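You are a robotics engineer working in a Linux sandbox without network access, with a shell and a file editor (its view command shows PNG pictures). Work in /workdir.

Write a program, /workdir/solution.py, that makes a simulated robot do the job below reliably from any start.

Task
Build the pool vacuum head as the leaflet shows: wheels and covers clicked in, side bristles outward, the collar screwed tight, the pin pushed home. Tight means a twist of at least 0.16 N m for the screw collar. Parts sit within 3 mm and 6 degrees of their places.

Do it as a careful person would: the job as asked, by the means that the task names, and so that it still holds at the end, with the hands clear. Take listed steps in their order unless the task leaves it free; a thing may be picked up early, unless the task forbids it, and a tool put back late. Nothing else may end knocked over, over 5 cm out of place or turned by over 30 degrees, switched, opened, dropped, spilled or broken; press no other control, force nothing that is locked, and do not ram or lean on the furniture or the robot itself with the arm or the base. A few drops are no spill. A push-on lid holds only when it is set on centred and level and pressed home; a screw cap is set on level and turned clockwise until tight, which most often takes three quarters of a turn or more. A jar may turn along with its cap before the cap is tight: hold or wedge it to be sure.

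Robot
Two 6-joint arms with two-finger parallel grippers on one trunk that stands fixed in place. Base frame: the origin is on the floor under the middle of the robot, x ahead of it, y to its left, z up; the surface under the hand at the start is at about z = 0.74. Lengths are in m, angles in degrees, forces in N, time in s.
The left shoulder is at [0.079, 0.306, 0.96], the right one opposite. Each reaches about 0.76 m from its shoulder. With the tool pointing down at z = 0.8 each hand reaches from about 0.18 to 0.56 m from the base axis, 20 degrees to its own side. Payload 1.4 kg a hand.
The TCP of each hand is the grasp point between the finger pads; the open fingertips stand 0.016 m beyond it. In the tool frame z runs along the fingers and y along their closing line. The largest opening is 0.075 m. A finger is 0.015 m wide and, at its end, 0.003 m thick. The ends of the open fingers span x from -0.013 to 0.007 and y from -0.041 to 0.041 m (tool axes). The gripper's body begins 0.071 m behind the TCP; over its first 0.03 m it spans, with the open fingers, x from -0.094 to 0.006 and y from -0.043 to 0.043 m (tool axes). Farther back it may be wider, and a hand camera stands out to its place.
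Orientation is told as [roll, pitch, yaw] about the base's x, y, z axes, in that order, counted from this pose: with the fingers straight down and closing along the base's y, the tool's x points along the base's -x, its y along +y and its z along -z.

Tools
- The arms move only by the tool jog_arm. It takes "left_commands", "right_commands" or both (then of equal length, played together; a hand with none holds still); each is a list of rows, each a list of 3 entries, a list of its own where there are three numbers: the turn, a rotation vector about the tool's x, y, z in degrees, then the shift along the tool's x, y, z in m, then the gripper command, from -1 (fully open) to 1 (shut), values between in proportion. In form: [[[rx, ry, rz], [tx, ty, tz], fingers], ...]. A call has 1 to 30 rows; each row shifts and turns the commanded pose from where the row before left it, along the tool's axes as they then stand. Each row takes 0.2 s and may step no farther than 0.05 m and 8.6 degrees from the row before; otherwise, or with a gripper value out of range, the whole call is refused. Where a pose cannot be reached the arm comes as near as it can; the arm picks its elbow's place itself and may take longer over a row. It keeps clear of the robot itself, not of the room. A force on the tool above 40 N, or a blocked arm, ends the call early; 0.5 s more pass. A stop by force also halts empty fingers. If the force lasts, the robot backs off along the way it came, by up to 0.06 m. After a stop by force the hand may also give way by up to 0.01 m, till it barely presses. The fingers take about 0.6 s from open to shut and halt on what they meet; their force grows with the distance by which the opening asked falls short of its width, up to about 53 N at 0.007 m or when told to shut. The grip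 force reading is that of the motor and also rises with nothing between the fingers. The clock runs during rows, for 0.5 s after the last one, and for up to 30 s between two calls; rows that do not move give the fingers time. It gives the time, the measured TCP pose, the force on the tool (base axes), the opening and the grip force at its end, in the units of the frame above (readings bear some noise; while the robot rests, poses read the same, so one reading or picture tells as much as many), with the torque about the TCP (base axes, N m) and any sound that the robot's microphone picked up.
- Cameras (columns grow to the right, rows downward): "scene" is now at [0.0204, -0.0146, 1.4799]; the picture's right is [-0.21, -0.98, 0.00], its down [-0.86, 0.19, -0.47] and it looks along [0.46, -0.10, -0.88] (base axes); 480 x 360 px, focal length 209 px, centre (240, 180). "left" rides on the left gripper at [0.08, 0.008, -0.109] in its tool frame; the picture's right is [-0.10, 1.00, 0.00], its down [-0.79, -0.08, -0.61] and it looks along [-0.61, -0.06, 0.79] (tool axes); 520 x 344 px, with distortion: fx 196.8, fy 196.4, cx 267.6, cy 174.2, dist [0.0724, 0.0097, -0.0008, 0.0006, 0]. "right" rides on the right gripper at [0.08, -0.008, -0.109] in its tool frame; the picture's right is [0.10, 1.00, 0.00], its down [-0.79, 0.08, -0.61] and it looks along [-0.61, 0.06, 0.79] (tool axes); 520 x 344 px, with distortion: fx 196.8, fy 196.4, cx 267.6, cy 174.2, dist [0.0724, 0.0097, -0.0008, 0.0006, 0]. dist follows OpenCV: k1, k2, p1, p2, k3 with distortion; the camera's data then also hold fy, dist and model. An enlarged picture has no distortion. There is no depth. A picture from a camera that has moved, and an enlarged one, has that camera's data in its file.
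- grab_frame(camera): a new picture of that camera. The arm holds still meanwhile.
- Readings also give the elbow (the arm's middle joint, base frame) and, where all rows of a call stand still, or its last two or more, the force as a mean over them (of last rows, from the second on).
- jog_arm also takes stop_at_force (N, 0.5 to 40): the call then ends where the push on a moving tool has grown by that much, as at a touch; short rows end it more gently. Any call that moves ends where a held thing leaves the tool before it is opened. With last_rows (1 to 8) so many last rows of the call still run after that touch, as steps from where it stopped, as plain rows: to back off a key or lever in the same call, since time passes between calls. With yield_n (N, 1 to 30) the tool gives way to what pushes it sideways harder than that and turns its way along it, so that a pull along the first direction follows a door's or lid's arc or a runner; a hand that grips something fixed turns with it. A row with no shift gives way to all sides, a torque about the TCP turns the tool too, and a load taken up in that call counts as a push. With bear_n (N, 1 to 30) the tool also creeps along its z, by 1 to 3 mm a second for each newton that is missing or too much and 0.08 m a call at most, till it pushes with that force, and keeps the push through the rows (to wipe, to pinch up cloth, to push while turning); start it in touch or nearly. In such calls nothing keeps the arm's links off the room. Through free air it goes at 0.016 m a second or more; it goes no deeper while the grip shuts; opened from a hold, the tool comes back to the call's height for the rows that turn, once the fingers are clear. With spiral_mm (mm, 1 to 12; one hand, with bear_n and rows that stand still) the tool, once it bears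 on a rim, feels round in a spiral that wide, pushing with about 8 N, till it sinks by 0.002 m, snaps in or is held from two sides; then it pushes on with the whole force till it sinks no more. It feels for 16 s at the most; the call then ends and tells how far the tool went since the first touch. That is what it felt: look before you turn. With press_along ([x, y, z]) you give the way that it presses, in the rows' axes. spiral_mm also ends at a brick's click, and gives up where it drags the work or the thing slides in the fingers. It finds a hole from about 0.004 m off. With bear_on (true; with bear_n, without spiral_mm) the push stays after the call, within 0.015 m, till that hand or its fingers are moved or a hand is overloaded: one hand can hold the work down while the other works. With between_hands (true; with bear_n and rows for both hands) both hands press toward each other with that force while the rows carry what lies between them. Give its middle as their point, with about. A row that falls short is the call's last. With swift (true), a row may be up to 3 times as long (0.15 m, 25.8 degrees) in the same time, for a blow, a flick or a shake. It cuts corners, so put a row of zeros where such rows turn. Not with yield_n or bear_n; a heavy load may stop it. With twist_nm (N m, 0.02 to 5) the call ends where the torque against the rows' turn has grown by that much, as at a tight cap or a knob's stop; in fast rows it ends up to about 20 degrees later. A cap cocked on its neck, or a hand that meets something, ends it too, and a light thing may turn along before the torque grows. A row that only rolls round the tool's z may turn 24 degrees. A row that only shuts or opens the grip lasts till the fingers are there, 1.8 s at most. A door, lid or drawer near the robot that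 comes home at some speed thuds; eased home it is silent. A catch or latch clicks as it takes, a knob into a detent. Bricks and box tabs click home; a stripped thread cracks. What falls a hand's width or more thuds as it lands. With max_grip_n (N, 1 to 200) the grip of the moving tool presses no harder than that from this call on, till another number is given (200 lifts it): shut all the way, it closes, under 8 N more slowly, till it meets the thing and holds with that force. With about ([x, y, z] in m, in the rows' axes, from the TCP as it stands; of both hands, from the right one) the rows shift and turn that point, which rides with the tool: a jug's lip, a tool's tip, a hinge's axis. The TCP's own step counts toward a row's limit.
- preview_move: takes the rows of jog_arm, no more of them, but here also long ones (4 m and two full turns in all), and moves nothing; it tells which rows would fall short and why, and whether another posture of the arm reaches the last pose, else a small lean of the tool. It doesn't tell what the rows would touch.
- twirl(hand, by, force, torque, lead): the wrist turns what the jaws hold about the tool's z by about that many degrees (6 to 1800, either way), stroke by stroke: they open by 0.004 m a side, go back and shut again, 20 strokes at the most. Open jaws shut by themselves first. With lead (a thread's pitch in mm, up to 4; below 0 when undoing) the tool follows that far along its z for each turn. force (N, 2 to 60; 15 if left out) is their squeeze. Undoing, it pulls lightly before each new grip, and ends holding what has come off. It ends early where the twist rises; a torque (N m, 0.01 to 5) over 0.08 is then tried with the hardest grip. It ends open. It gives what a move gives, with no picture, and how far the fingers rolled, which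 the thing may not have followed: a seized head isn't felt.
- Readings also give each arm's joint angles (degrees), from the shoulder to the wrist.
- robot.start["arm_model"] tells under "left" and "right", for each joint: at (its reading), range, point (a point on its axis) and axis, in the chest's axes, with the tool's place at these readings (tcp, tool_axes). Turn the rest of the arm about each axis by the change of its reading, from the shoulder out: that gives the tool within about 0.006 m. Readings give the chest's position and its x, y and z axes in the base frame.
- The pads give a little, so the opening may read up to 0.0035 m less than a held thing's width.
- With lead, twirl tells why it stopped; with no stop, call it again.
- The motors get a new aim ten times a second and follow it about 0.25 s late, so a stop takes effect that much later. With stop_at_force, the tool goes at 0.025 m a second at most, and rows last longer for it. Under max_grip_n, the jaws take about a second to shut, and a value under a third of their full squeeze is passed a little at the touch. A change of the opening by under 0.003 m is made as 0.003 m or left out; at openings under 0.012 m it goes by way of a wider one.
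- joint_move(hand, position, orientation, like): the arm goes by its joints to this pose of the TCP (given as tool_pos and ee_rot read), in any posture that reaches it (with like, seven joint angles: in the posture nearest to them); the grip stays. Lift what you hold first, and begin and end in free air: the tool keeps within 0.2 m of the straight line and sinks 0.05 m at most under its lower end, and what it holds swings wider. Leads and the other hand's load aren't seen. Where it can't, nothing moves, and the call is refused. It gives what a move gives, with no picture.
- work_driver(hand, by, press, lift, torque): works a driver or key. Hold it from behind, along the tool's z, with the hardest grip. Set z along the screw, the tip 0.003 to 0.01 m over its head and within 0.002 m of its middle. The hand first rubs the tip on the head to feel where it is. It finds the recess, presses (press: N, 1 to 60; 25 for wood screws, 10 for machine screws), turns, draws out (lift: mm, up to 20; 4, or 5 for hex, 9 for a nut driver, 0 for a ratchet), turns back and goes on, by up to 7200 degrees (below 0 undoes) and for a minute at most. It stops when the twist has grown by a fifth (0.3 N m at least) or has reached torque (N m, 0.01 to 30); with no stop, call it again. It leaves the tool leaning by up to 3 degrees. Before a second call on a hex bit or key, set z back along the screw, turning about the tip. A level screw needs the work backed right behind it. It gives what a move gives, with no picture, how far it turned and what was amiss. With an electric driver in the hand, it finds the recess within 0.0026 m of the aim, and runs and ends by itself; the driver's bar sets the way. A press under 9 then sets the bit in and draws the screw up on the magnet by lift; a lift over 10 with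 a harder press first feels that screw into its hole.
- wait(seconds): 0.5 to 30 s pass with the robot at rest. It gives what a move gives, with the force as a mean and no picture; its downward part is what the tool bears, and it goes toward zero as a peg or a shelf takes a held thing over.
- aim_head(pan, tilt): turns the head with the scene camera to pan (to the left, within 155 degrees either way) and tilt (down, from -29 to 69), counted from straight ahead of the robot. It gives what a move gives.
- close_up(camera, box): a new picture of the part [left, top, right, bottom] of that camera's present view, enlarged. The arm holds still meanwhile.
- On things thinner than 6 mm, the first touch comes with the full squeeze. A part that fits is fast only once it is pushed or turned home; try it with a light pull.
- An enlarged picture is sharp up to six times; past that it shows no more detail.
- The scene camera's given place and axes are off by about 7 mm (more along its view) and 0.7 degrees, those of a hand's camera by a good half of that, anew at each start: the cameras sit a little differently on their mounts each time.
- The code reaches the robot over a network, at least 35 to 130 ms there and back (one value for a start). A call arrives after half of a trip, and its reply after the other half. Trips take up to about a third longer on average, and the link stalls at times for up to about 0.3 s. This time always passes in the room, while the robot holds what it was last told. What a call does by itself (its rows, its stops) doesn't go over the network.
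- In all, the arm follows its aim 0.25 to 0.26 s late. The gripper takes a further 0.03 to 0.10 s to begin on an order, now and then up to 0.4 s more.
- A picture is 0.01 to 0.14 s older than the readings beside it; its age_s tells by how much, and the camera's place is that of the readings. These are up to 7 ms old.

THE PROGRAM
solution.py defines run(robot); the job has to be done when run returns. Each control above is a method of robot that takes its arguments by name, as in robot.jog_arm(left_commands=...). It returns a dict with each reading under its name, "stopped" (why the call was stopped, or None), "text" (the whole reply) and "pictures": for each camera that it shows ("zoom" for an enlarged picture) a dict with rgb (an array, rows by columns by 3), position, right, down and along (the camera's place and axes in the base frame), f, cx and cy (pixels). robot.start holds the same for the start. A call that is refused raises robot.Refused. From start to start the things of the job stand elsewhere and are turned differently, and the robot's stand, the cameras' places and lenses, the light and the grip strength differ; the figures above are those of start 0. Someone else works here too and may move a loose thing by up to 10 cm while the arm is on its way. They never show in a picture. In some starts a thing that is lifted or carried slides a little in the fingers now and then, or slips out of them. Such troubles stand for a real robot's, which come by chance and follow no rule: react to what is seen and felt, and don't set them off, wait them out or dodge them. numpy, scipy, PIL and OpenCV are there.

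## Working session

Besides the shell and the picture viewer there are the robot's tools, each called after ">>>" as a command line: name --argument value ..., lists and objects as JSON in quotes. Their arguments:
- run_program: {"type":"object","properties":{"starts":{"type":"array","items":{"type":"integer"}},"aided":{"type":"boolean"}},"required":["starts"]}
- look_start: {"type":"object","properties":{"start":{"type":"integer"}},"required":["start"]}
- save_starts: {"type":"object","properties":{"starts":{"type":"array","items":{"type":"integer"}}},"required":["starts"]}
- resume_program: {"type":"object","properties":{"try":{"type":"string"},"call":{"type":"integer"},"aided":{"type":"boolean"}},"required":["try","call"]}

Start 0 reads:
time: 0.0
left_tool_pos: [0.299, 0.3918, 0.9621]
left_ee_rot: [0.5, 2.1, 0.8]
left_wrist_force: [0.8, 0.4, 0.2]
left_moment: [0.03, -0.01, 0.0]
left_gripper_width: 0.0751
left_grasp_force: 0.0
left_joint angles: [-17.4, 7.5, 0.0, 101.1, 73.3, 91.1, -16.7]
left_elbow: [0.1119, 0.316, 1.222]
right_tool_pos: [0.3084, -0.25, 0.9931]
right_ee_rot: [0.3, -0.6, 0.4]
right_wrist_force: [-0.6, -0.4, -0.4]
right_moment: [0.0, -0.03, 0.03]
right_gripper_width: 0.0751
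right_grasp_force: 0.1
right_joint angles: [9.7, 4.7, 0.0, 96.6, 78.0, 89.8, 9.2]
right_elbow: [0.1011, -0.2928, 1.2229]
chest position: [-0.0, -0.0001, 0.9601]
chest axes: [[1.0, 0.0, 0.0], [0.0, 1.0, 0.0], [0.0, 0.0, 1.0]]
head pan, tilt: [-12.3, 62.2]
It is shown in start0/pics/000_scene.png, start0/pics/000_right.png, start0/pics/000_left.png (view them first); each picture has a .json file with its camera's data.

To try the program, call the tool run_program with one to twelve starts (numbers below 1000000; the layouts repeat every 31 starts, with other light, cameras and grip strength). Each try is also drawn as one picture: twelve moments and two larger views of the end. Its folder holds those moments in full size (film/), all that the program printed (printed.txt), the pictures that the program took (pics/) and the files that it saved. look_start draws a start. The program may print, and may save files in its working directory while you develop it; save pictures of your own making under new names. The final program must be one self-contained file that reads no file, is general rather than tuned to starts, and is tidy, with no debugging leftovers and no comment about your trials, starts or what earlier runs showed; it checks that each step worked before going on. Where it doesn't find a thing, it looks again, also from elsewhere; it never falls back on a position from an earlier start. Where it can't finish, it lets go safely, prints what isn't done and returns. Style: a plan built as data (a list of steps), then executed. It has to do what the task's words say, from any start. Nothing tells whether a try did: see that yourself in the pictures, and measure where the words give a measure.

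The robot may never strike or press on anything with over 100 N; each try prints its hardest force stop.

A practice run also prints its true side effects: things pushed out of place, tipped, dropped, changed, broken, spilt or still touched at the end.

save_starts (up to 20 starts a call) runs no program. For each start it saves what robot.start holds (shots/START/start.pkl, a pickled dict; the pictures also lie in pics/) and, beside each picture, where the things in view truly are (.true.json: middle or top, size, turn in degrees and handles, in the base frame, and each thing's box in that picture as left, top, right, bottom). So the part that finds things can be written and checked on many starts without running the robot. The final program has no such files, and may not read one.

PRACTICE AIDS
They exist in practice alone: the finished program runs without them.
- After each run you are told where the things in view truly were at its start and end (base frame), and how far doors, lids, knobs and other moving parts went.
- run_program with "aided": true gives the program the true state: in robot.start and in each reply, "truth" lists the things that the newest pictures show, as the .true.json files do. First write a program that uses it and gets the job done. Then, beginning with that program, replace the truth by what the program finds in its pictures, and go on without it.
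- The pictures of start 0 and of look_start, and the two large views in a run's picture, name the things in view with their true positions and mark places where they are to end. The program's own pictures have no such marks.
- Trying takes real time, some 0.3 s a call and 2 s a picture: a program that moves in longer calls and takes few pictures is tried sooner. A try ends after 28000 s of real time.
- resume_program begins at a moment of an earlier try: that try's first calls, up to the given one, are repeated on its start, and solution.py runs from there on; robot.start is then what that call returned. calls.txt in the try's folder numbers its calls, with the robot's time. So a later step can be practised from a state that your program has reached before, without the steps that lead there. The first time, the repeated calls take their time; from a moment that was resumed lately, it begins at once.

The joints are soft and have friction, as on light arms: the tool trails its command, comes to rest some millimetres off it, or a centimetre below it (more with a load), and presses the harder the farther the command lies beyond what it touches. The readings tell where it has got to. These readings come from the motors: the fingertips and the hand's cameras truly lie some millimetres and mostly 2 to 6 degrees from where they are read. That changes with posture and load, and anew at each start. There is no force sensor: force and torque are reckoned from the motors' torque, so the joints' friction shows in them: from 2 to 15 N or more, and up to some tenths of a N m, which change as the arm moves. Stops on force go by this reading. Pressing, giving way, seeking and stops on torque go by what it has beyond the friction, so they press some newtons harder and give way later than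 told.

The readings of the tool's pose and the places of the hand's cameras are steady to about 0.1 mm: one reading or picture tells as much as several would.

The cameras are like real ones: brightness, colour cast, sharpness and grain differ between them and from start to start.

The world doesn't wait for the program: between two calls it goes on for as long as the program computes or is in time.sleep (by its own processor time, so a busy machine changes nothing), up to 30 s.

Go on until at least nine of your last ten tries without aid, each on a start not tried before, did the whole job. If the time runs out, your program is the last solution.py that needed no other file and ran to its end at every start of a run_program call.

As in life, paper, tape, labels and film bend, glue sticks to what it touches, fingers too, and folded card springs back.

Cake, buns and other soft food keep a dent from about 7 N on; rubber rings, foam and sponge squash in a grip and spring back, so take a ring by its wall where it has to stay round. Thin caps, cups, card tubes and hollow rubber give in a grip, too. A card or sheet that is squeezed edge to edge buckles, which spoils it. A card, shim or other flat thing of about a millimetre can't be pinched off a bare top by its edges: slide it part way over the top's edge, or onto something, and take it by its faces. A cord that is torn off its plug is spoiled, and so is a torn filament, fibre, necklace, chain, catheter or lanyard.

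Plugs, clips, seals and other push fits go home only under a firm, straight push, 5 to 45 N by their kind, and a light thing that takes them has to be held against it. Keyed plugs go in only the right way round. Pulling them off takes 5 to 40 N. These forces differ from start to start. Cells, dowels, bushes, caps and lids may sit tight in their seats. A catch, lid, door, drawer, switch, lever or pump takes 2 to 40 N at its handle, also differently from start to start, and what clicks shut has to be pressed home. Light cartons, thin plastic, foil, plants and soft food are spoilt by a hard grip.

```bash
cd /workdir; ls -laR . | head -50; cat start0/pics/*.json; python3 -c "import numpy, scipy, cv2, PIL; print(numpy.__version__, scipy.__version__, cv2.__version__, PIL.__version__)"; nproc; free -g
```

```text
.:
total 16
drwxr-xr-x  4 agent agent 4096 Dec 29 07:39 .
drwxr-xr-x 22 root  root  4096 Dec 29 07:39 ..
drwxr-xr-x  2 agent agent 4096 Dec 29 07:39 pics
drwxr-xr-x  3 agent agent 4096 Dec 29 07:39 start0

./pics:
total 8
drwxr-xr-x 2 agent agent 4096 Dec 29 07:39 .
drwxr-xr-x 4 agent agent 4096 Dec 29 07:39 ..

./start0:
total 12
drwxr-xr-x 3 agent agent 4096 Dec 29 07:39 .
drwxr-xr-x 4 agent agent 4096 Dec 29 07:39 ..
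drwxr-xr-x 2 agent agent 4096 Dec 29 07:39 pics

./start0/pics:
total 844
drwxr-xr-x 2 agent agent   4096 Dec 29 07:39 .
drwxr-xr-x 3 agent agent   4096 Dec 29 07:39 ..
-rw-r--r-- 1 agent agent    275 Jan  1  1970 000_left.json
-rw-r--r-- 1 agent agent 263459 Jan  1  1970 000_left.png
-rw-r--r-- 1 agent agent    275 Jan  1  1970 000_right.json
-rw-r--r-- 1 agent agent 297995 Jan  1  1970 000_right.png
-rw-r--r-- 1 agent agent    198 Jan  1  1970 000_scene.json
-rw-r--r-- 1 agent agent 277659 Jan  1  1970 000_scene.png
{"position": [0.2231, 0.3972, 1.0735], "right": [0.0848, 0.9963, 0.0036], "down": [0.8099, -0.071, 0.5822], "along": [0.5804, -0.0465, -0.813], "f": 196.8, "cx": 267.6, "cy": 174.2, "fy": 196.4, "dist": [0.0724, 0.0097, -0.0008, 0.0006, 0], "model": "radial", "age_s": 0.105}{"position": [0.2273, -0.259, 1.1007], "right": [-0.1044, 0.9945, 0.0026], "down": [0.7795, 0.0802, 0.6213], "along": [0.6177, 0.067, -0.7836], "f": 196.8, "cx": 267.6, "cy": 174.2, "fy": 196.4, "dist": [0.0724, 0.0097, -0.0008, 0.0006, 0], "model": "radial", "age_s": 0.091}{"position": [0.0204, -0.0146, 1.4799], "right": [-0.2137, -0.9769, 0.0], "down": [-0.8638, 0.189, -0.467], "along": [0.4563, -0.0998, -0.8842], "f": 209.1, "cx": 240.0, "cy": 180.0, "age_s": 0.098}2.3.5 1.16.1 4.12.0 12.3.0
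2
               total        used        free      shared  buff/cache   available
Mem:               3           0           3           0           0           3
Swap:              0           0           0
```

View /workdir/start0/pics/000_scene.png

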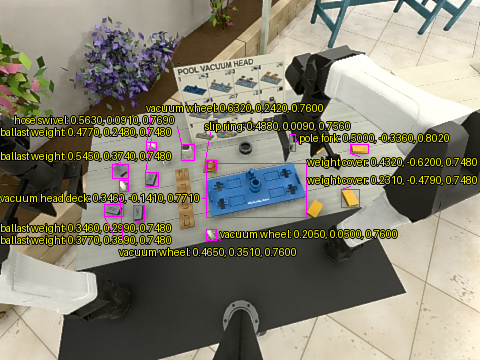

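View /workdir/start0/pics/000_right.png

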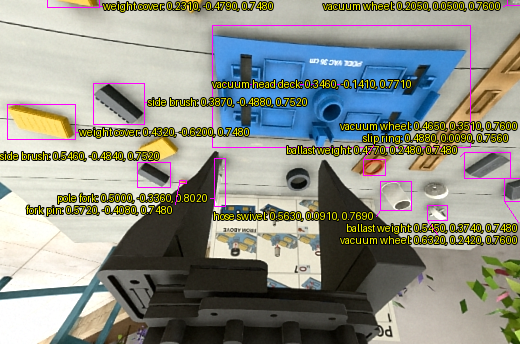

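View /workdir/start0/pics/000_left.png

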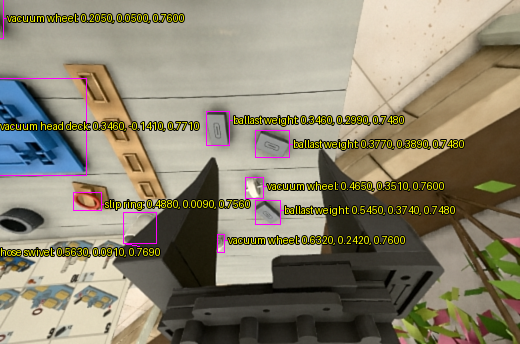

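>>> save_starts --starts '[0,1,2,3,4,5,6,7,8,9,10,11,12,13,14,15,16,17,18,19]'

```text
shots/0: start.pkl, pics/000_scene.true.json, pics/000_right.true.json, pics/000_left.true.json
shots/1: start.pkl, pics/000_scene.true.json, pics/000_right.true.json, pics/000_left.true.json
shots/2: start.pkl, pics/000_scene.true.json, pics/000_right.true.json, pics/000_left.true.json
shots/3: start.pkl, pics/000_scene.true.json, pics/000_right.true.json, pics/000_left.true.json
shots/4: start.pkl, pics/000_scene.true.json, pics/000_right.true.json, pics/000_left.true.json
shots/5: start.pkl, pics/000_scene.true.json, pics/000_right.true.json, pics/000_left.true.json
shots/6: start.pkl, pics/000_scene.true.json, pics/000_right.true.json, pics/000_left.true.json
shots/7: start.pkl, pics/000_scene.true.json, pics/000_right.true.json, pics/000_left.true.json
shots/8: start.pkl, pics/000_scene.true.json, pics/000_right.true.json, pics/000_left.true.json
shots/9: start.pkl, pics/000_scene.true.json, pics/000_right.true.json, pics/000_left.true.json
shots/10: start.pkl, pics/000_scene.true.json, pics/000_right.true.json, pics/000_left.true.json
shots/11: start.pkl, pics/000_scene.true.json, pics/000_right.true.json, pics/000_left.true.json
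shots/12: start.pkl, pics/000_scene.true.json, pics/000_right.true.json, pics/000_left.true.json
shots/13: start.pkl, pics/000_scene.true.json, pics/000_right.true.json, pics/000_left.true.json
shots/14: start.pkl, pics/000_scene.true.json, pics/000_right.true.json, pics/000_left.true.json
shots/15: start.pkl, pics/000_scene.true.json, pics/000_right.true.json, pics/000_left.true.json
shots/16: start.pkl, pics/000_scene.true.json, pics/000_right.true.json, pics/000_left.true.json
shots/17: start.pkl, pics/000_scene.true.json, pics/000_right.true.json, pics/000_left.true.json
shots/18: start.pkl, pics/000_scene.true.json, pics/000_right.true.json, pics/000_left.true.json
shots/19: start.pkl, pics/000_scene.true.json, pics/000_right.true.json, pics/000_left.true.json
```

```bash
cd /workdir; cat > solution.py <<'EOF'
import pickle
def run(robot):
    s = robot.start
    print({k:v for k,v in s.items() if k not in ('pictures',)})
    for box in ([170,50,300,147],[175,55,240,104],[225,55,290,104],[180,95,245,144],[230,90,295,139],[200,155,310,237],[165,130,265,205],[95,130,215,240],[280,120,400,240]):
        r = robot.close_up(camera='scene', box=box)
        print(r['text'])
        print({k:(v if k!='rgb' else v.shape) for k,v in r['pictures']['zoom'].items()})
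    print(r.keys())
EOF
```

```text
(no output)
```

>>> run_program --starts '[0]' --aided true

```text
start 0: the program ran to its end; ended at 1 s after 9 calls; force stops 0; side effects: none; picture: runs/002_start0/film.png
truly, at the start (base frame, m): vacuum head deck middle [0.346, -0.141, 0.771], turned -90.0 degrees; ballast weight middle [0.545, 0.374, 0.748], turned 38.0 degrees; ballast weight middle [0.346, 0.299, 0.748], turned -3.0 degrees; ballast weight middle [0.477, 0.248, 0.748], turned -17.0 degrees; ballast weight middle [0.377, 0.389, 0.748], turned -115.0 degrees; side brush middle [0.387, -0.488, 0.752], turned -52.0 degrees; side brush middle [0.546, -0.484, 0.752], turned -46.0 degrees; slip ring middle [0.488, 0.009, 0.756], turned -107.0 degrees; hose swivel middle [0.563, 0.091, 0.769], turned 89.0 degrees; pole fork middle [0.5, -0.336, 0.802], turned -109.0 degrees; fork pin middle [0.572, -0.408, 0.748], turned 64.0 degrees; vacuum wheel middle [0.205, 0.05, 0.76], turned 114.0 degrees; weight cover middle [0.432, -0.62, 0.748], turned 76.0 degrees; vacuum wheel middle [0.465, 0.351, 0.76], turned -73.0 degrees; weight cover middle [0.231, -0.479, 0.748], turned 1.0 degrees; vacuum wheel middle [0.632, 0.242, 0.76], turned -27.0 degrees
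truly, at the end (base frame, m): vacuum head deck middle [0.346, -0.141, 0.771], turned -90.0 degrees; ballast weight middle [0.545, 0.374, 0.748], turned 38.0 degrees; ballast weight middle [0.346, 0.299, 0.748], turned -3.0 degrees; ballast weight middle [0.477, 0.248, 0.748], turned -17.0 degrees; ballast weight middle [0.377, 0.389, 0.748], turned -115.0 degrees; side brush middle [0.387, -0.488, 0.752], turned -52.0 degrees; side brush middle [0.546, -0.484, 0.752], turned -46.0 degrees; slip ring middle [0.488, 0.009, 0.756], turned -107.0 degrees; hose swivel middle [0.563, 0.091, 0.769], turned 89.0 degrees; pole fork middle [0.5, -0.336, 0.802], turned -109.0 degrees; fork pin middle [0.572, -0.408, 0.748], turned 64.0 degrees; vacuum wheel middle [0.205, 0.05, 0.76], turned 114.0 degrees; weight cover middle [0.432, -0.62, 0.748], turned 76.0 degrees; vacuum wheel middle [0.465, 0.351, 0.76], turned -73.0 degrees; weight cover middle [0.231, -0.479, 0.748], turned 1.0 degrees; vacuum wheel middle [0.632, 0.242, 0.76], turned -27.0 degrees
wn
{'position': array([ 0.0204, -0.0146,  1.4799]), 'right': array([-0.2137, -0.9769,  0.    ]), 'down': array([-0.8638,  0.189 , -0.467 ]), 'along': array([ 0.4563, -0.0998, -0.8842]), 'f': 1536.2, 'cx': 478.8, 'cy': 918.4, 'age_s': 0.111, 'rgb': (360, 480, 3)}
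7.35 times; it has an f, cx and cy of its own
{'position': array([ 0.0204, -0.0146,  1.4799]), 'right': array([-0.2137, -0.9769,  0.    ]), 'down': array([-0.8638,  0.189 , -0.467 ]), 'along': array([ 0.4563, -0.0998, -0.8842]), 'f': 1536.2, 'cx': 111.4, 'cy': 918.4, 'age_s': 0.11, 'rgb': (360, 480, 3)}
7.35 times; it has an f, cx and cy of its own
{'position': array([ 0.0204, -0.0146,  1.4799]), 'right': array([-0.2137, -0.9769,  0.    ]), 'down': array([-0.8638,  0.189 , -0.467 ]), 'along': array([ 0.4563, -0.0998, -0.8842]), 'f': 1536.2, 'cx': 442.0, 'cy': 624.5, 'age_s': 0.12, 'rgb': (360, 480, 3)}
7.35 times; it has an f, cx and cy of its own
{'position': array([ 0.0204, -0.0146,  1.4799]), 'right': array([-0.2137, -0.9769,  0.    ]), 'down': array([-0.8638,  0.189 , -0.467 ]), 'along': array([ 0.4563, -0.0998, -0.8842]), 'f': 1536.2, 'cx': 74.7, 'cy': 661.2, 'age_s': 0.097, 'rgb': (360, 480, 3)}
4.36 times; it has an f, cx and cy of its own
{'position': array([ 0.0204, -0.0146,  1.4799]), 'right': array([-0.2137, -0.9769,  0.    ]), 'down': array([-0.8638,  0.189 , -0.467 ]), 'along': array([ 0.4563, -0.0998, -0.8842]), 'f': 912.4, 'cx': 174.5, 'cy': 110.2, 'age_s': 0.106, 'rgb': (360, 480, 3)}
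4.80 times; it has an f, cx and cy of its own
{'position': array([ 0.0204, -0.0146,  1.4799]), 'right': array([-0.2137, -0.9769,  0.    ]), 'down': array([-0.8638,  0.189 , -0.467 ]), 'along': array([ 0.4563, -0.0998, -0.8842]), 'f': 1003.7, 'cx': 360.0, 'cy': 240.0, 'age_s': 0.106, 'rgb': (360, 480, 3)}
3.27 times; it has an f, cx and cy of its own
{'position': array([ 0.0204, -0.0146,  1.4799]), 'right': array([-0.2137, -0.9769,  0.    ]), 'down': array([-0.8638,  0.189 , -0.467 ]), 'along': array([ 0.4563, -0.0998, -0.8842]), 'f': 684.3, 'cx': 518.2, 'cy': 163.6, 'age_s': 0.093, 'rgb': (360, 480, 3)}
3.00 times; it has an f, cx and cy of its own
{'position': array([ 0.0204, -0.0146,  1.4799]), 'right': array([-0.2137, -0.9769,  0.    ]), 'down': array([-0.8638,  0.189 , -0.467 ]), 'along': array([ 0.4563, -0.0998, -0.8842]), 'f': 627.3, 'cx': -60.0, 'cy': 180.0, 'age_s': 0.093, 'rgb': (360, 480, 3)}
dict_keys(['stopped', 'text', '3.00 times; it has an f, cx and cy of its own', 'truth', 'pictures'])
```

```bash
cd /workdir; ls -R runs/002_start0 shots/0; head -c 6000 runs/002_start0/printed.txt; cat shots/0/pics/000_scene.true.json
```

```text
runs/002_start0:
calls.txt
film
film.png
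pics
printed.txt
solution.py

runs/002_start0/film:
00_0s.png
01_0s.png
02_0s.png
03_0s.png
04_0s.png
05_0s.png
06_1s.png
07_1s.png
08_1s.png
09_1s.png
10_1s.png
11_1s.png

runs/002_start0/pics:
000_left.json
000_left.png
000_right.json
000_right.png
000_scene.json
000_scene.png
001_zoom.json
001_zoom.png
002_zoom.json
002_zoom.png
003_zoom.json
003_zoom.png
004_zoom.json
004_zoom.png
005_zoom.json
005_zoom.png
006_zoom.json
006_zoom.png
007_zoom.json
007_zoom.png
008_zoom.json
008_zoom.png
009_zoom.json
009_zoom.png

shots/0:
pics
start.pkl

shots/0/pics:
000_left.json
000_left.png
000_left.true.json
000_right.json
000_right.png
000_right.true.json
000_scene.json
000_scene.png
000_scene.true.json
{'stopped': None, 'text': 'time: 0.0\nleft_tool_pos: [0.299, 0.3918, 0.9621]\nleft_ee_rot: [0.5, 2.1, 0.8]\nleft_wrist_force: [0.8, 0.4, 0.2]\nleft_moment: [0.03, -0.01, 0.0]\nleft_gripper_width: 0.0751\nleft_grasp_force: 0.0\nleft_joint angles: [-17.4, 7.5, 0.0, 101.1, 73.3, 91.1, -16.7]\nleft_elbow: [0.1119, 0.316, 1.222]\nright_tool_pos: [0.3084, -0.25, 0.9931]\nright_ee_rot: [0.3, -0.6, 0.4]\nright_wrist_force: [-0.6, -0.4, -0.4]\nright_moment: [0.0, -0.03, 0.03]\nright_gripper_width: 0.0751\nright_grasp_force: 0.1\nright_joint angles: [9.7, 4.7, 0.0, 96.6, 78.0, 89.8, 9.2]\nright_elbow: [0.1011, -0.2928, 1.2229]\nchest position: [-0.0, -0.0001, 0.9601]\nchest axes: [[1.0, 0.0, 0.0], [0.0, 1.0, 0.0], [0.0, 0.0, 1.0]]\nhead pan, tilt: [-12.3, 62.2]', 'time': 0.0, 'left_tool_pos': [0.299, 0.3918, 0.9621], 'left_ee_rot': [0.5, 2.1, 0.8], 'left_wrist_force': [0.8, 0.4, 0.2], 'left_moment': [0.03, -0.01, 0.0], 'left_gripper_width': 0.0751, 'left_grasp_force': 0.0, 'left_joint angles': [-17.4, 7.5, 0.0, 101.1, 73.3, 91.1, -16.7], 'left_elbow': [0.1119, 0.316, 1.222], 'right_tool_pos':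 [0.3084, -0.25, 0.9931], 'right_ee_rot': [0.3, -0.6, 0.4], 'right_wrist_force': [-0.6, -0.4, -0.4], 'right_moment': [0.0, -0.03, 0.03], 'right_gripper_width': 0.0751, 'right_grasp_force': 0.1, 'right_joint angles': [9.7, 4.7, 0.0, 96.6, 78.0, 89.8, 9.2], 'right_elbow': [0.1011, -0.2928, 1.2229], 'chest position': [-0.0, -0.0001, 0.9601], 'chest axes': [[1.0, 0.0, 0.0], [0.0, 1.0, 0.0], [0.0, 0.0, 1.0]], 'head pan, tilt': [-12.3, 62.2], 'truth': [{'name': 'vacuum head deck', 'centre': [0.346, -0.141, 0.771], 'size': [0.36, 0.15, 0.063], 'yaw': -90.0, 'tilt': 0, 'foot_top_z': [0.74, 0.803]}, {'name': 'ballast weight', 'centre': [0.545, 0.374, 0.748], 'size': [0.054, 0.03, 0.017], 'yaw': 38.0, 'tilt': 0, 'foot_top_z': [0.74, 0.757]}, {'name': 'ballast weight', 'centre': [0.346, 0.299, 0.748], 'size': [0.054, 0.03, 0.017], 'yaw': -3.0, 'tilt': 0, 'foot_top_z': [0.74, 0.757]}, {'name': 'ballast weight', 'centre': [0.477, 0.248, 0.748], 'size': [0.054, 0.03, 0.017], 'yaw': -17.0, 'tilt': 0, 'foot_top_z': [0.74, 0.757]}, {'name': 'ballast weight', 'centre': [0.377, 0.389, 0.748], 'size': [0.054, 0.03, 0.017], 'yaw': -115.0, 'tilt': 0, 'foot_top_z': [0.74, 0.757]}, {'name': 'side brush', 'centre': [0.387, -0.488, 0.752], 'size': [0.031, 0.057, 0.025], 'yaw': -52.0, 'tilt': 0, 'foot_top_z': [0.74, 0.765]}, {'name': 'side brush', 'centre': [0.546, -0.484, 0.752], 'size': [0.031, 0.057, 0.025], 'yaw': -46.0, 'tilt': 0, 'foot_top_z': [0.74, 0.765]}, {'name': 'slip ring', 'centre': [0.488, 0.009, 0.756], 'size': [0.043, 0.043, 0.005], 'yaw': -107.0, 'tilt': 0, 'foot_top_z': [0.754, 0.759]}, {'name': 'hose swivel', 'centre': [0.563, 0.091, 0.769], 'size': [0.043, 0.043, 0.059], 'yaw': 89.0, 'tilt': 0, 'foot_top_z': [0.74, 0.799]}, {'name': 'pole fork', 'centre': [0.5, -0.336, 0.802],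 'size': [0.028, 0.028, 0.124], 'yaw': -109.0, 'tilt': 0, 'foot_top_z': [0.74, 0.864]}, {'name': 'fork pin', 'centre': [0.572, -0.408, 0.748], 'size': [0.049, 0.016, 0.016], 'yaw': 64.0, 'tilt': 0, 'foot_top_z': [0.74, 0.756]}, {'name': 'vacuum wheel', 'centre': [0.205, 0.05, 0.76], 'size': [0.036, 0.04, 0.04], 'yaw': 114.0, 'tilt': 0, 'foot_top_z': [0.74, 0.78]}, {'name': 'weight cover', 'centre': [0.432, -0.62, 0.748], 'size': [0.061, 0.037, 0.016], 'yaw': 76.0, 'tilt': 0, 'foot_top_z': [0.74, 0.756]}, {'name': 'vacuum wheel', 'centre': [0.465, 0.351, 0.76], 'size': [0.036, 0.04, 0.04], 'yaw': -73.0, 'tilt': 0, 'foot_top_z': [0.74, 0.78]}, {'name': 'weight cover', 'centre': [0.231, -0.479, 0.748], 'size': [0.061, 0.037, 0.016], 'yaw': 1.0, 'tilt': 0, 'foot_top_z': [0.74, 0.756]}, {'name': 'vacuum wheel', 'centre': [0.632, 0.242, 0.76], 'size': [0.036, 0.04, 0.04], 'yaw': -27.0, 'tilt': 0, 'foot_top_z': [0.74, 0.78]}], 'arm_model': {'left': {'at': [-17.45, 7.47, 0.0, 101.1, 73.32, 91.09, -16.65], 'range': [[-148.0, 173.0], [-88.0, 118.0], [0.0, 0.0], [2.0, 175.0], [-88.0, 88.0], [2.0, 178.0], [-118.0, 118.0]], 'point': [[0.06, 0.3, -0.0409], [0.0791, 0.306, 0.0], [0.0791, 0.306, 0.0], [0.1118, 0.3163, 0.2618], [0.3516, 0.3916, 0.2406], [0.3869, 0.4028, 0.1653], [0.348, 0.3912, 0.1314]], 'axis': [[0.0, 0.0, -1.0], [-0.2999, 0.954, 0.0], [0.0, 0.0, 0.0], [-0.2999, 0.954, 0.0], [-0.2999, 0.954, 0.0], [0.9535, 0.2997, -0.033], [0.0372, -0.0082, 0.9993]], 'slides': [False, False, False, False, False, False, False], 'tcp': [0.2991, 0.3917, 0.0021], 'tool_axes': [[-0.9992, -0.0137, 0.0371], [-0.0134, 0.9999, 0.0087], [-0.0372, 0.0082, -0.9993]]}, 'right': {'at': [9.67, 4.73, 0.0, 96.58, 78.03, 89.82, 9.22], 'range': [[-148.0, 173.0], [-88.0, 118.0], [0.0, 0.0], [2.0, 175.0], [-88.0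, 88.0], [2.0, 178.0], [-118.0, 118.0]], 'point': [[0.06, -0.3, -0.0409], [0.0797, -0.2966, 0.0], [0.0797, -0.2966, 0.0], [0.1012, -0.293, 0.2631], [0.3496, -0.2506, 0.2739], [0.3894, -0.2439, 0.2004], [0.3508, -0.2503, 0.1646]], 'axis': [[0.0, 0.0, 1.0], [-0.168, 0.9858, 0.0], [0.0, 0.0, 0.0], [-0.168, 0.9858, 0.0], [-0.168, 0.9858, 0.0], [-0.9857, -0.168, -0.0116], [0.0109, 0.0051, -0.9999]], 'slides': [False, False, False, False, False, False, False], 'tcp': [0.3083, -0.25, 0.0331], 'tool_axes': [[-0.9999, -0.0078, -0.0109], [-0.0079, 1.0, 0.005], [0.0109, 0.0051, -0.9999]]}}}
3.69 times; it has an f, cx and cy of its own
{'position': array([ 0.0204, -0.0146,  1.4799]), 'right': array([-0.2137, -0.9769,  0.    ]), 'down': array([-0.8638,  0.189 , -0.467 ]), 'along': array([ 0.4563, -0.0998, -0.8842]), 'f': 772.1, 'cx': 258.5, 'cy': 480.9, 'age_s': 0.101, 'rgb': (360, 480, 3)}
7.35 times; it has an f, cx and cy of its own
{'position': array([ 0.0204, -0.0146,  1.4799]), 'right': array([-0.2137, -0.9769,  0.    ]), 'down': array([-0.8638,  0.189 , -0.467 ]), 'along': array([ 0.4563, -0.0998, -0.8842]), 'f': 1536.2, 'cx': 478.8, 'cy': 918.4, 'age_s': 0.111, 'rgb': (360, 480, 3)}
7.35 times; it has an f, cx and cy of its own
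{'position': array([ 0.0204, -0.0146,  1.4799]), '{"time_s": 0.0, "things": [{"name": "vacuum head deck", "centre": [0.346, -0.141, 0.771], "size": [0.36, 0.15, 0.063], "yaw": -90.0, "tilt": 0, "foot_top_z": [0.74, 0.803], "box": [206, 163, 306, 217]}, {"name": "ballast weight", "centre": [0.545, 0.374, 0.748], "size": [0.054, 0.03, 0.017], "yaw": 38.0, "tilt": 0, "foot_top_z": [0.74, 0.757], "box": [112, 164, 128, 178]}, {"name": "ballast weight", "centre": [0.346, 0.299, 0.748], "size": [0.054, 0.03, 0.017], "yaw": -3.0, "tilt": 0, "foot_top_z": [0.74, 0.757], "box": [133, 205, 144, 221]}, {"name": "ballast weight", "centre": [0.477, 0.248, 0.748], "size": [0.054, 0.03, 0.017], "yaw": -17.0, "tilt": 0, "foot_top_z": [0.74, 0.757], "box": [145, 172, 158, 186]}, {"name": "ballast weight", "centre": [0.377, 0.389, 0.748], "size": [0.054, 0.03, 0.017], "yaw": -115.0, "tilt": 0, "foot_top_z": [0.74, 0.757], "box": [104, 204, 123, 216]}, {"name": "side brush", "centre": [0.387, -0.488, 0.752], "size": [0.031, 0.057, 0.025], "yaw": -52.0, "tilt": 0, "foot_top_z": [0.74, 0.765]}, {"name": "side brush", "centre": [0.546, -0.484, 0.752], "size": [0.031, 0.057, 0.025], "yaw": -46.0, "tilt": 0, "foot_top_z": [0.74, 0.765]}, {"name": "slip ring", "centre": [0.488, 0.009, 0.756], "size": [0.043, 0.043, 0.005], "yaw": -107.0, "tilt": 0, "foot_top_z": [0.754, 0.759], "box": [205, 160, 216, 169]}, {"name": "hose swivel", "centre": [0.563, 0.091, 0.769], "size": [0.043, 0.043, 0.059], "yaw": 89.0, "tilt": 0, "foot_top_z": [0.74, 0.799], "box": [181, 144, 194, 160]}, {"name": "pole fork", "centre": [0.5, -0.336, 0.802], "size": [0.028, 0.028, 0.124], "yaw": -109.0, "tilt": 0, "foot_top_z": [0.74, 0.864], "box": [289, 134, 295, 151]}, {"name": "fork pin", "centre": [0.572, -0.408, 0.748],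 "size": [0.049, 0.016, 0.016], "yaw": 64.0, "tilt": 0, "foot_top_z": [0.74, 0.756]}, {"name": "vacuum wheel", "centre": [0.205, 0.05, 0.76], "size": [0.036, 0.04, 0.04], "yaw": 114.0, "tilt": 0, "foot_top_z": [0.74, 0.78], "box": [206, 229, 216, 240]}, {"name": "weight cover", "centre": [0.432, -0.62, 0.748], "size": [0.061, 0.037, 0.016], "yaw": 76.0, "tilt": 0, "foot_top_z": [0.74, 0.756], "box": [350, 144, 368, 153]}, {"name": "vacuum wheel", "centre": [0.465, 0.351, 0.76], "size": [0.036, 0.04, 0.04], "yaw": -73.0, "tilt": 0, "foot_top_z": [0.74, 0.78], "box": [119, 180, 128, 191]}, {"name": "weight cover", "centre": [0.231, -0.479, 0.748], "size": [0.061, 0.037, 0.016], "yaw": 1.0, "tilt": 0, "foot_top_z": [0.74, 0.756], "box": [341, 189, 359, 207]}, {"name": "vacuum wheel", "centre": [0.632, 0.242, 0.76], "size": [0.036, 0.04, 0.04], "yaw": -27.0, "tilt": 0, "foot_top_z": [0.74, 0.78], "box": [146, 142, 156, 150]}]}
```

View /workdir/runs/002_start0/pics/001_zoom.png

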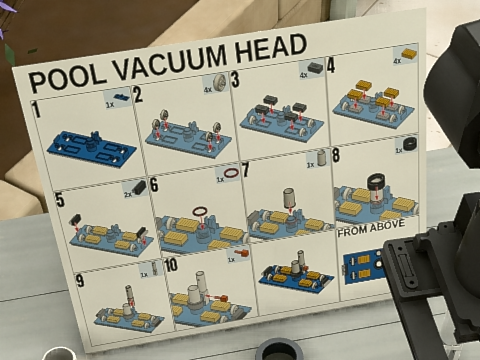

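```bash
cd /workdir; mkdir -p tools tmp; cat > tools/mont.py <<'EOF'
import sys
from PIL import Image
out=sys.argv[1]; cols=int(sys.argv[2]); sc=float(sys.argv[3]); fs=sys.argv[4:]
ims=[Image.open(f).convert('RGB') for f in fs]
ims=[i.resize((int(i.width*sc),int(i.height*sc)),Image.LANCZOS) for i in ims]
w=max(i.width for i in ims);h=max(i.height for i in ims)
rows=(len(ims)+cols-1)//cols
M=Image.new('RGB',(w*cols,h*rows))
for k,i in enumerate(ims): M.paste(i,((k%cols)*w,(k//cols)*h))
M.save(out)
EOF
P=runs/002_start0/pics; python3 tools/mont.py tmp/a.png 2 1.6 $P/002_zoom.png $P/003_zoom.png $P/004_zoom.png $P/005_zoom.png;  python3 tools/mont.py tmp/b.png 2 1.6 $P/006_zoom.png $P/007_zoom.png $P/008_zoom.png $P/009_zoom.png
```

```text
(no output)
```

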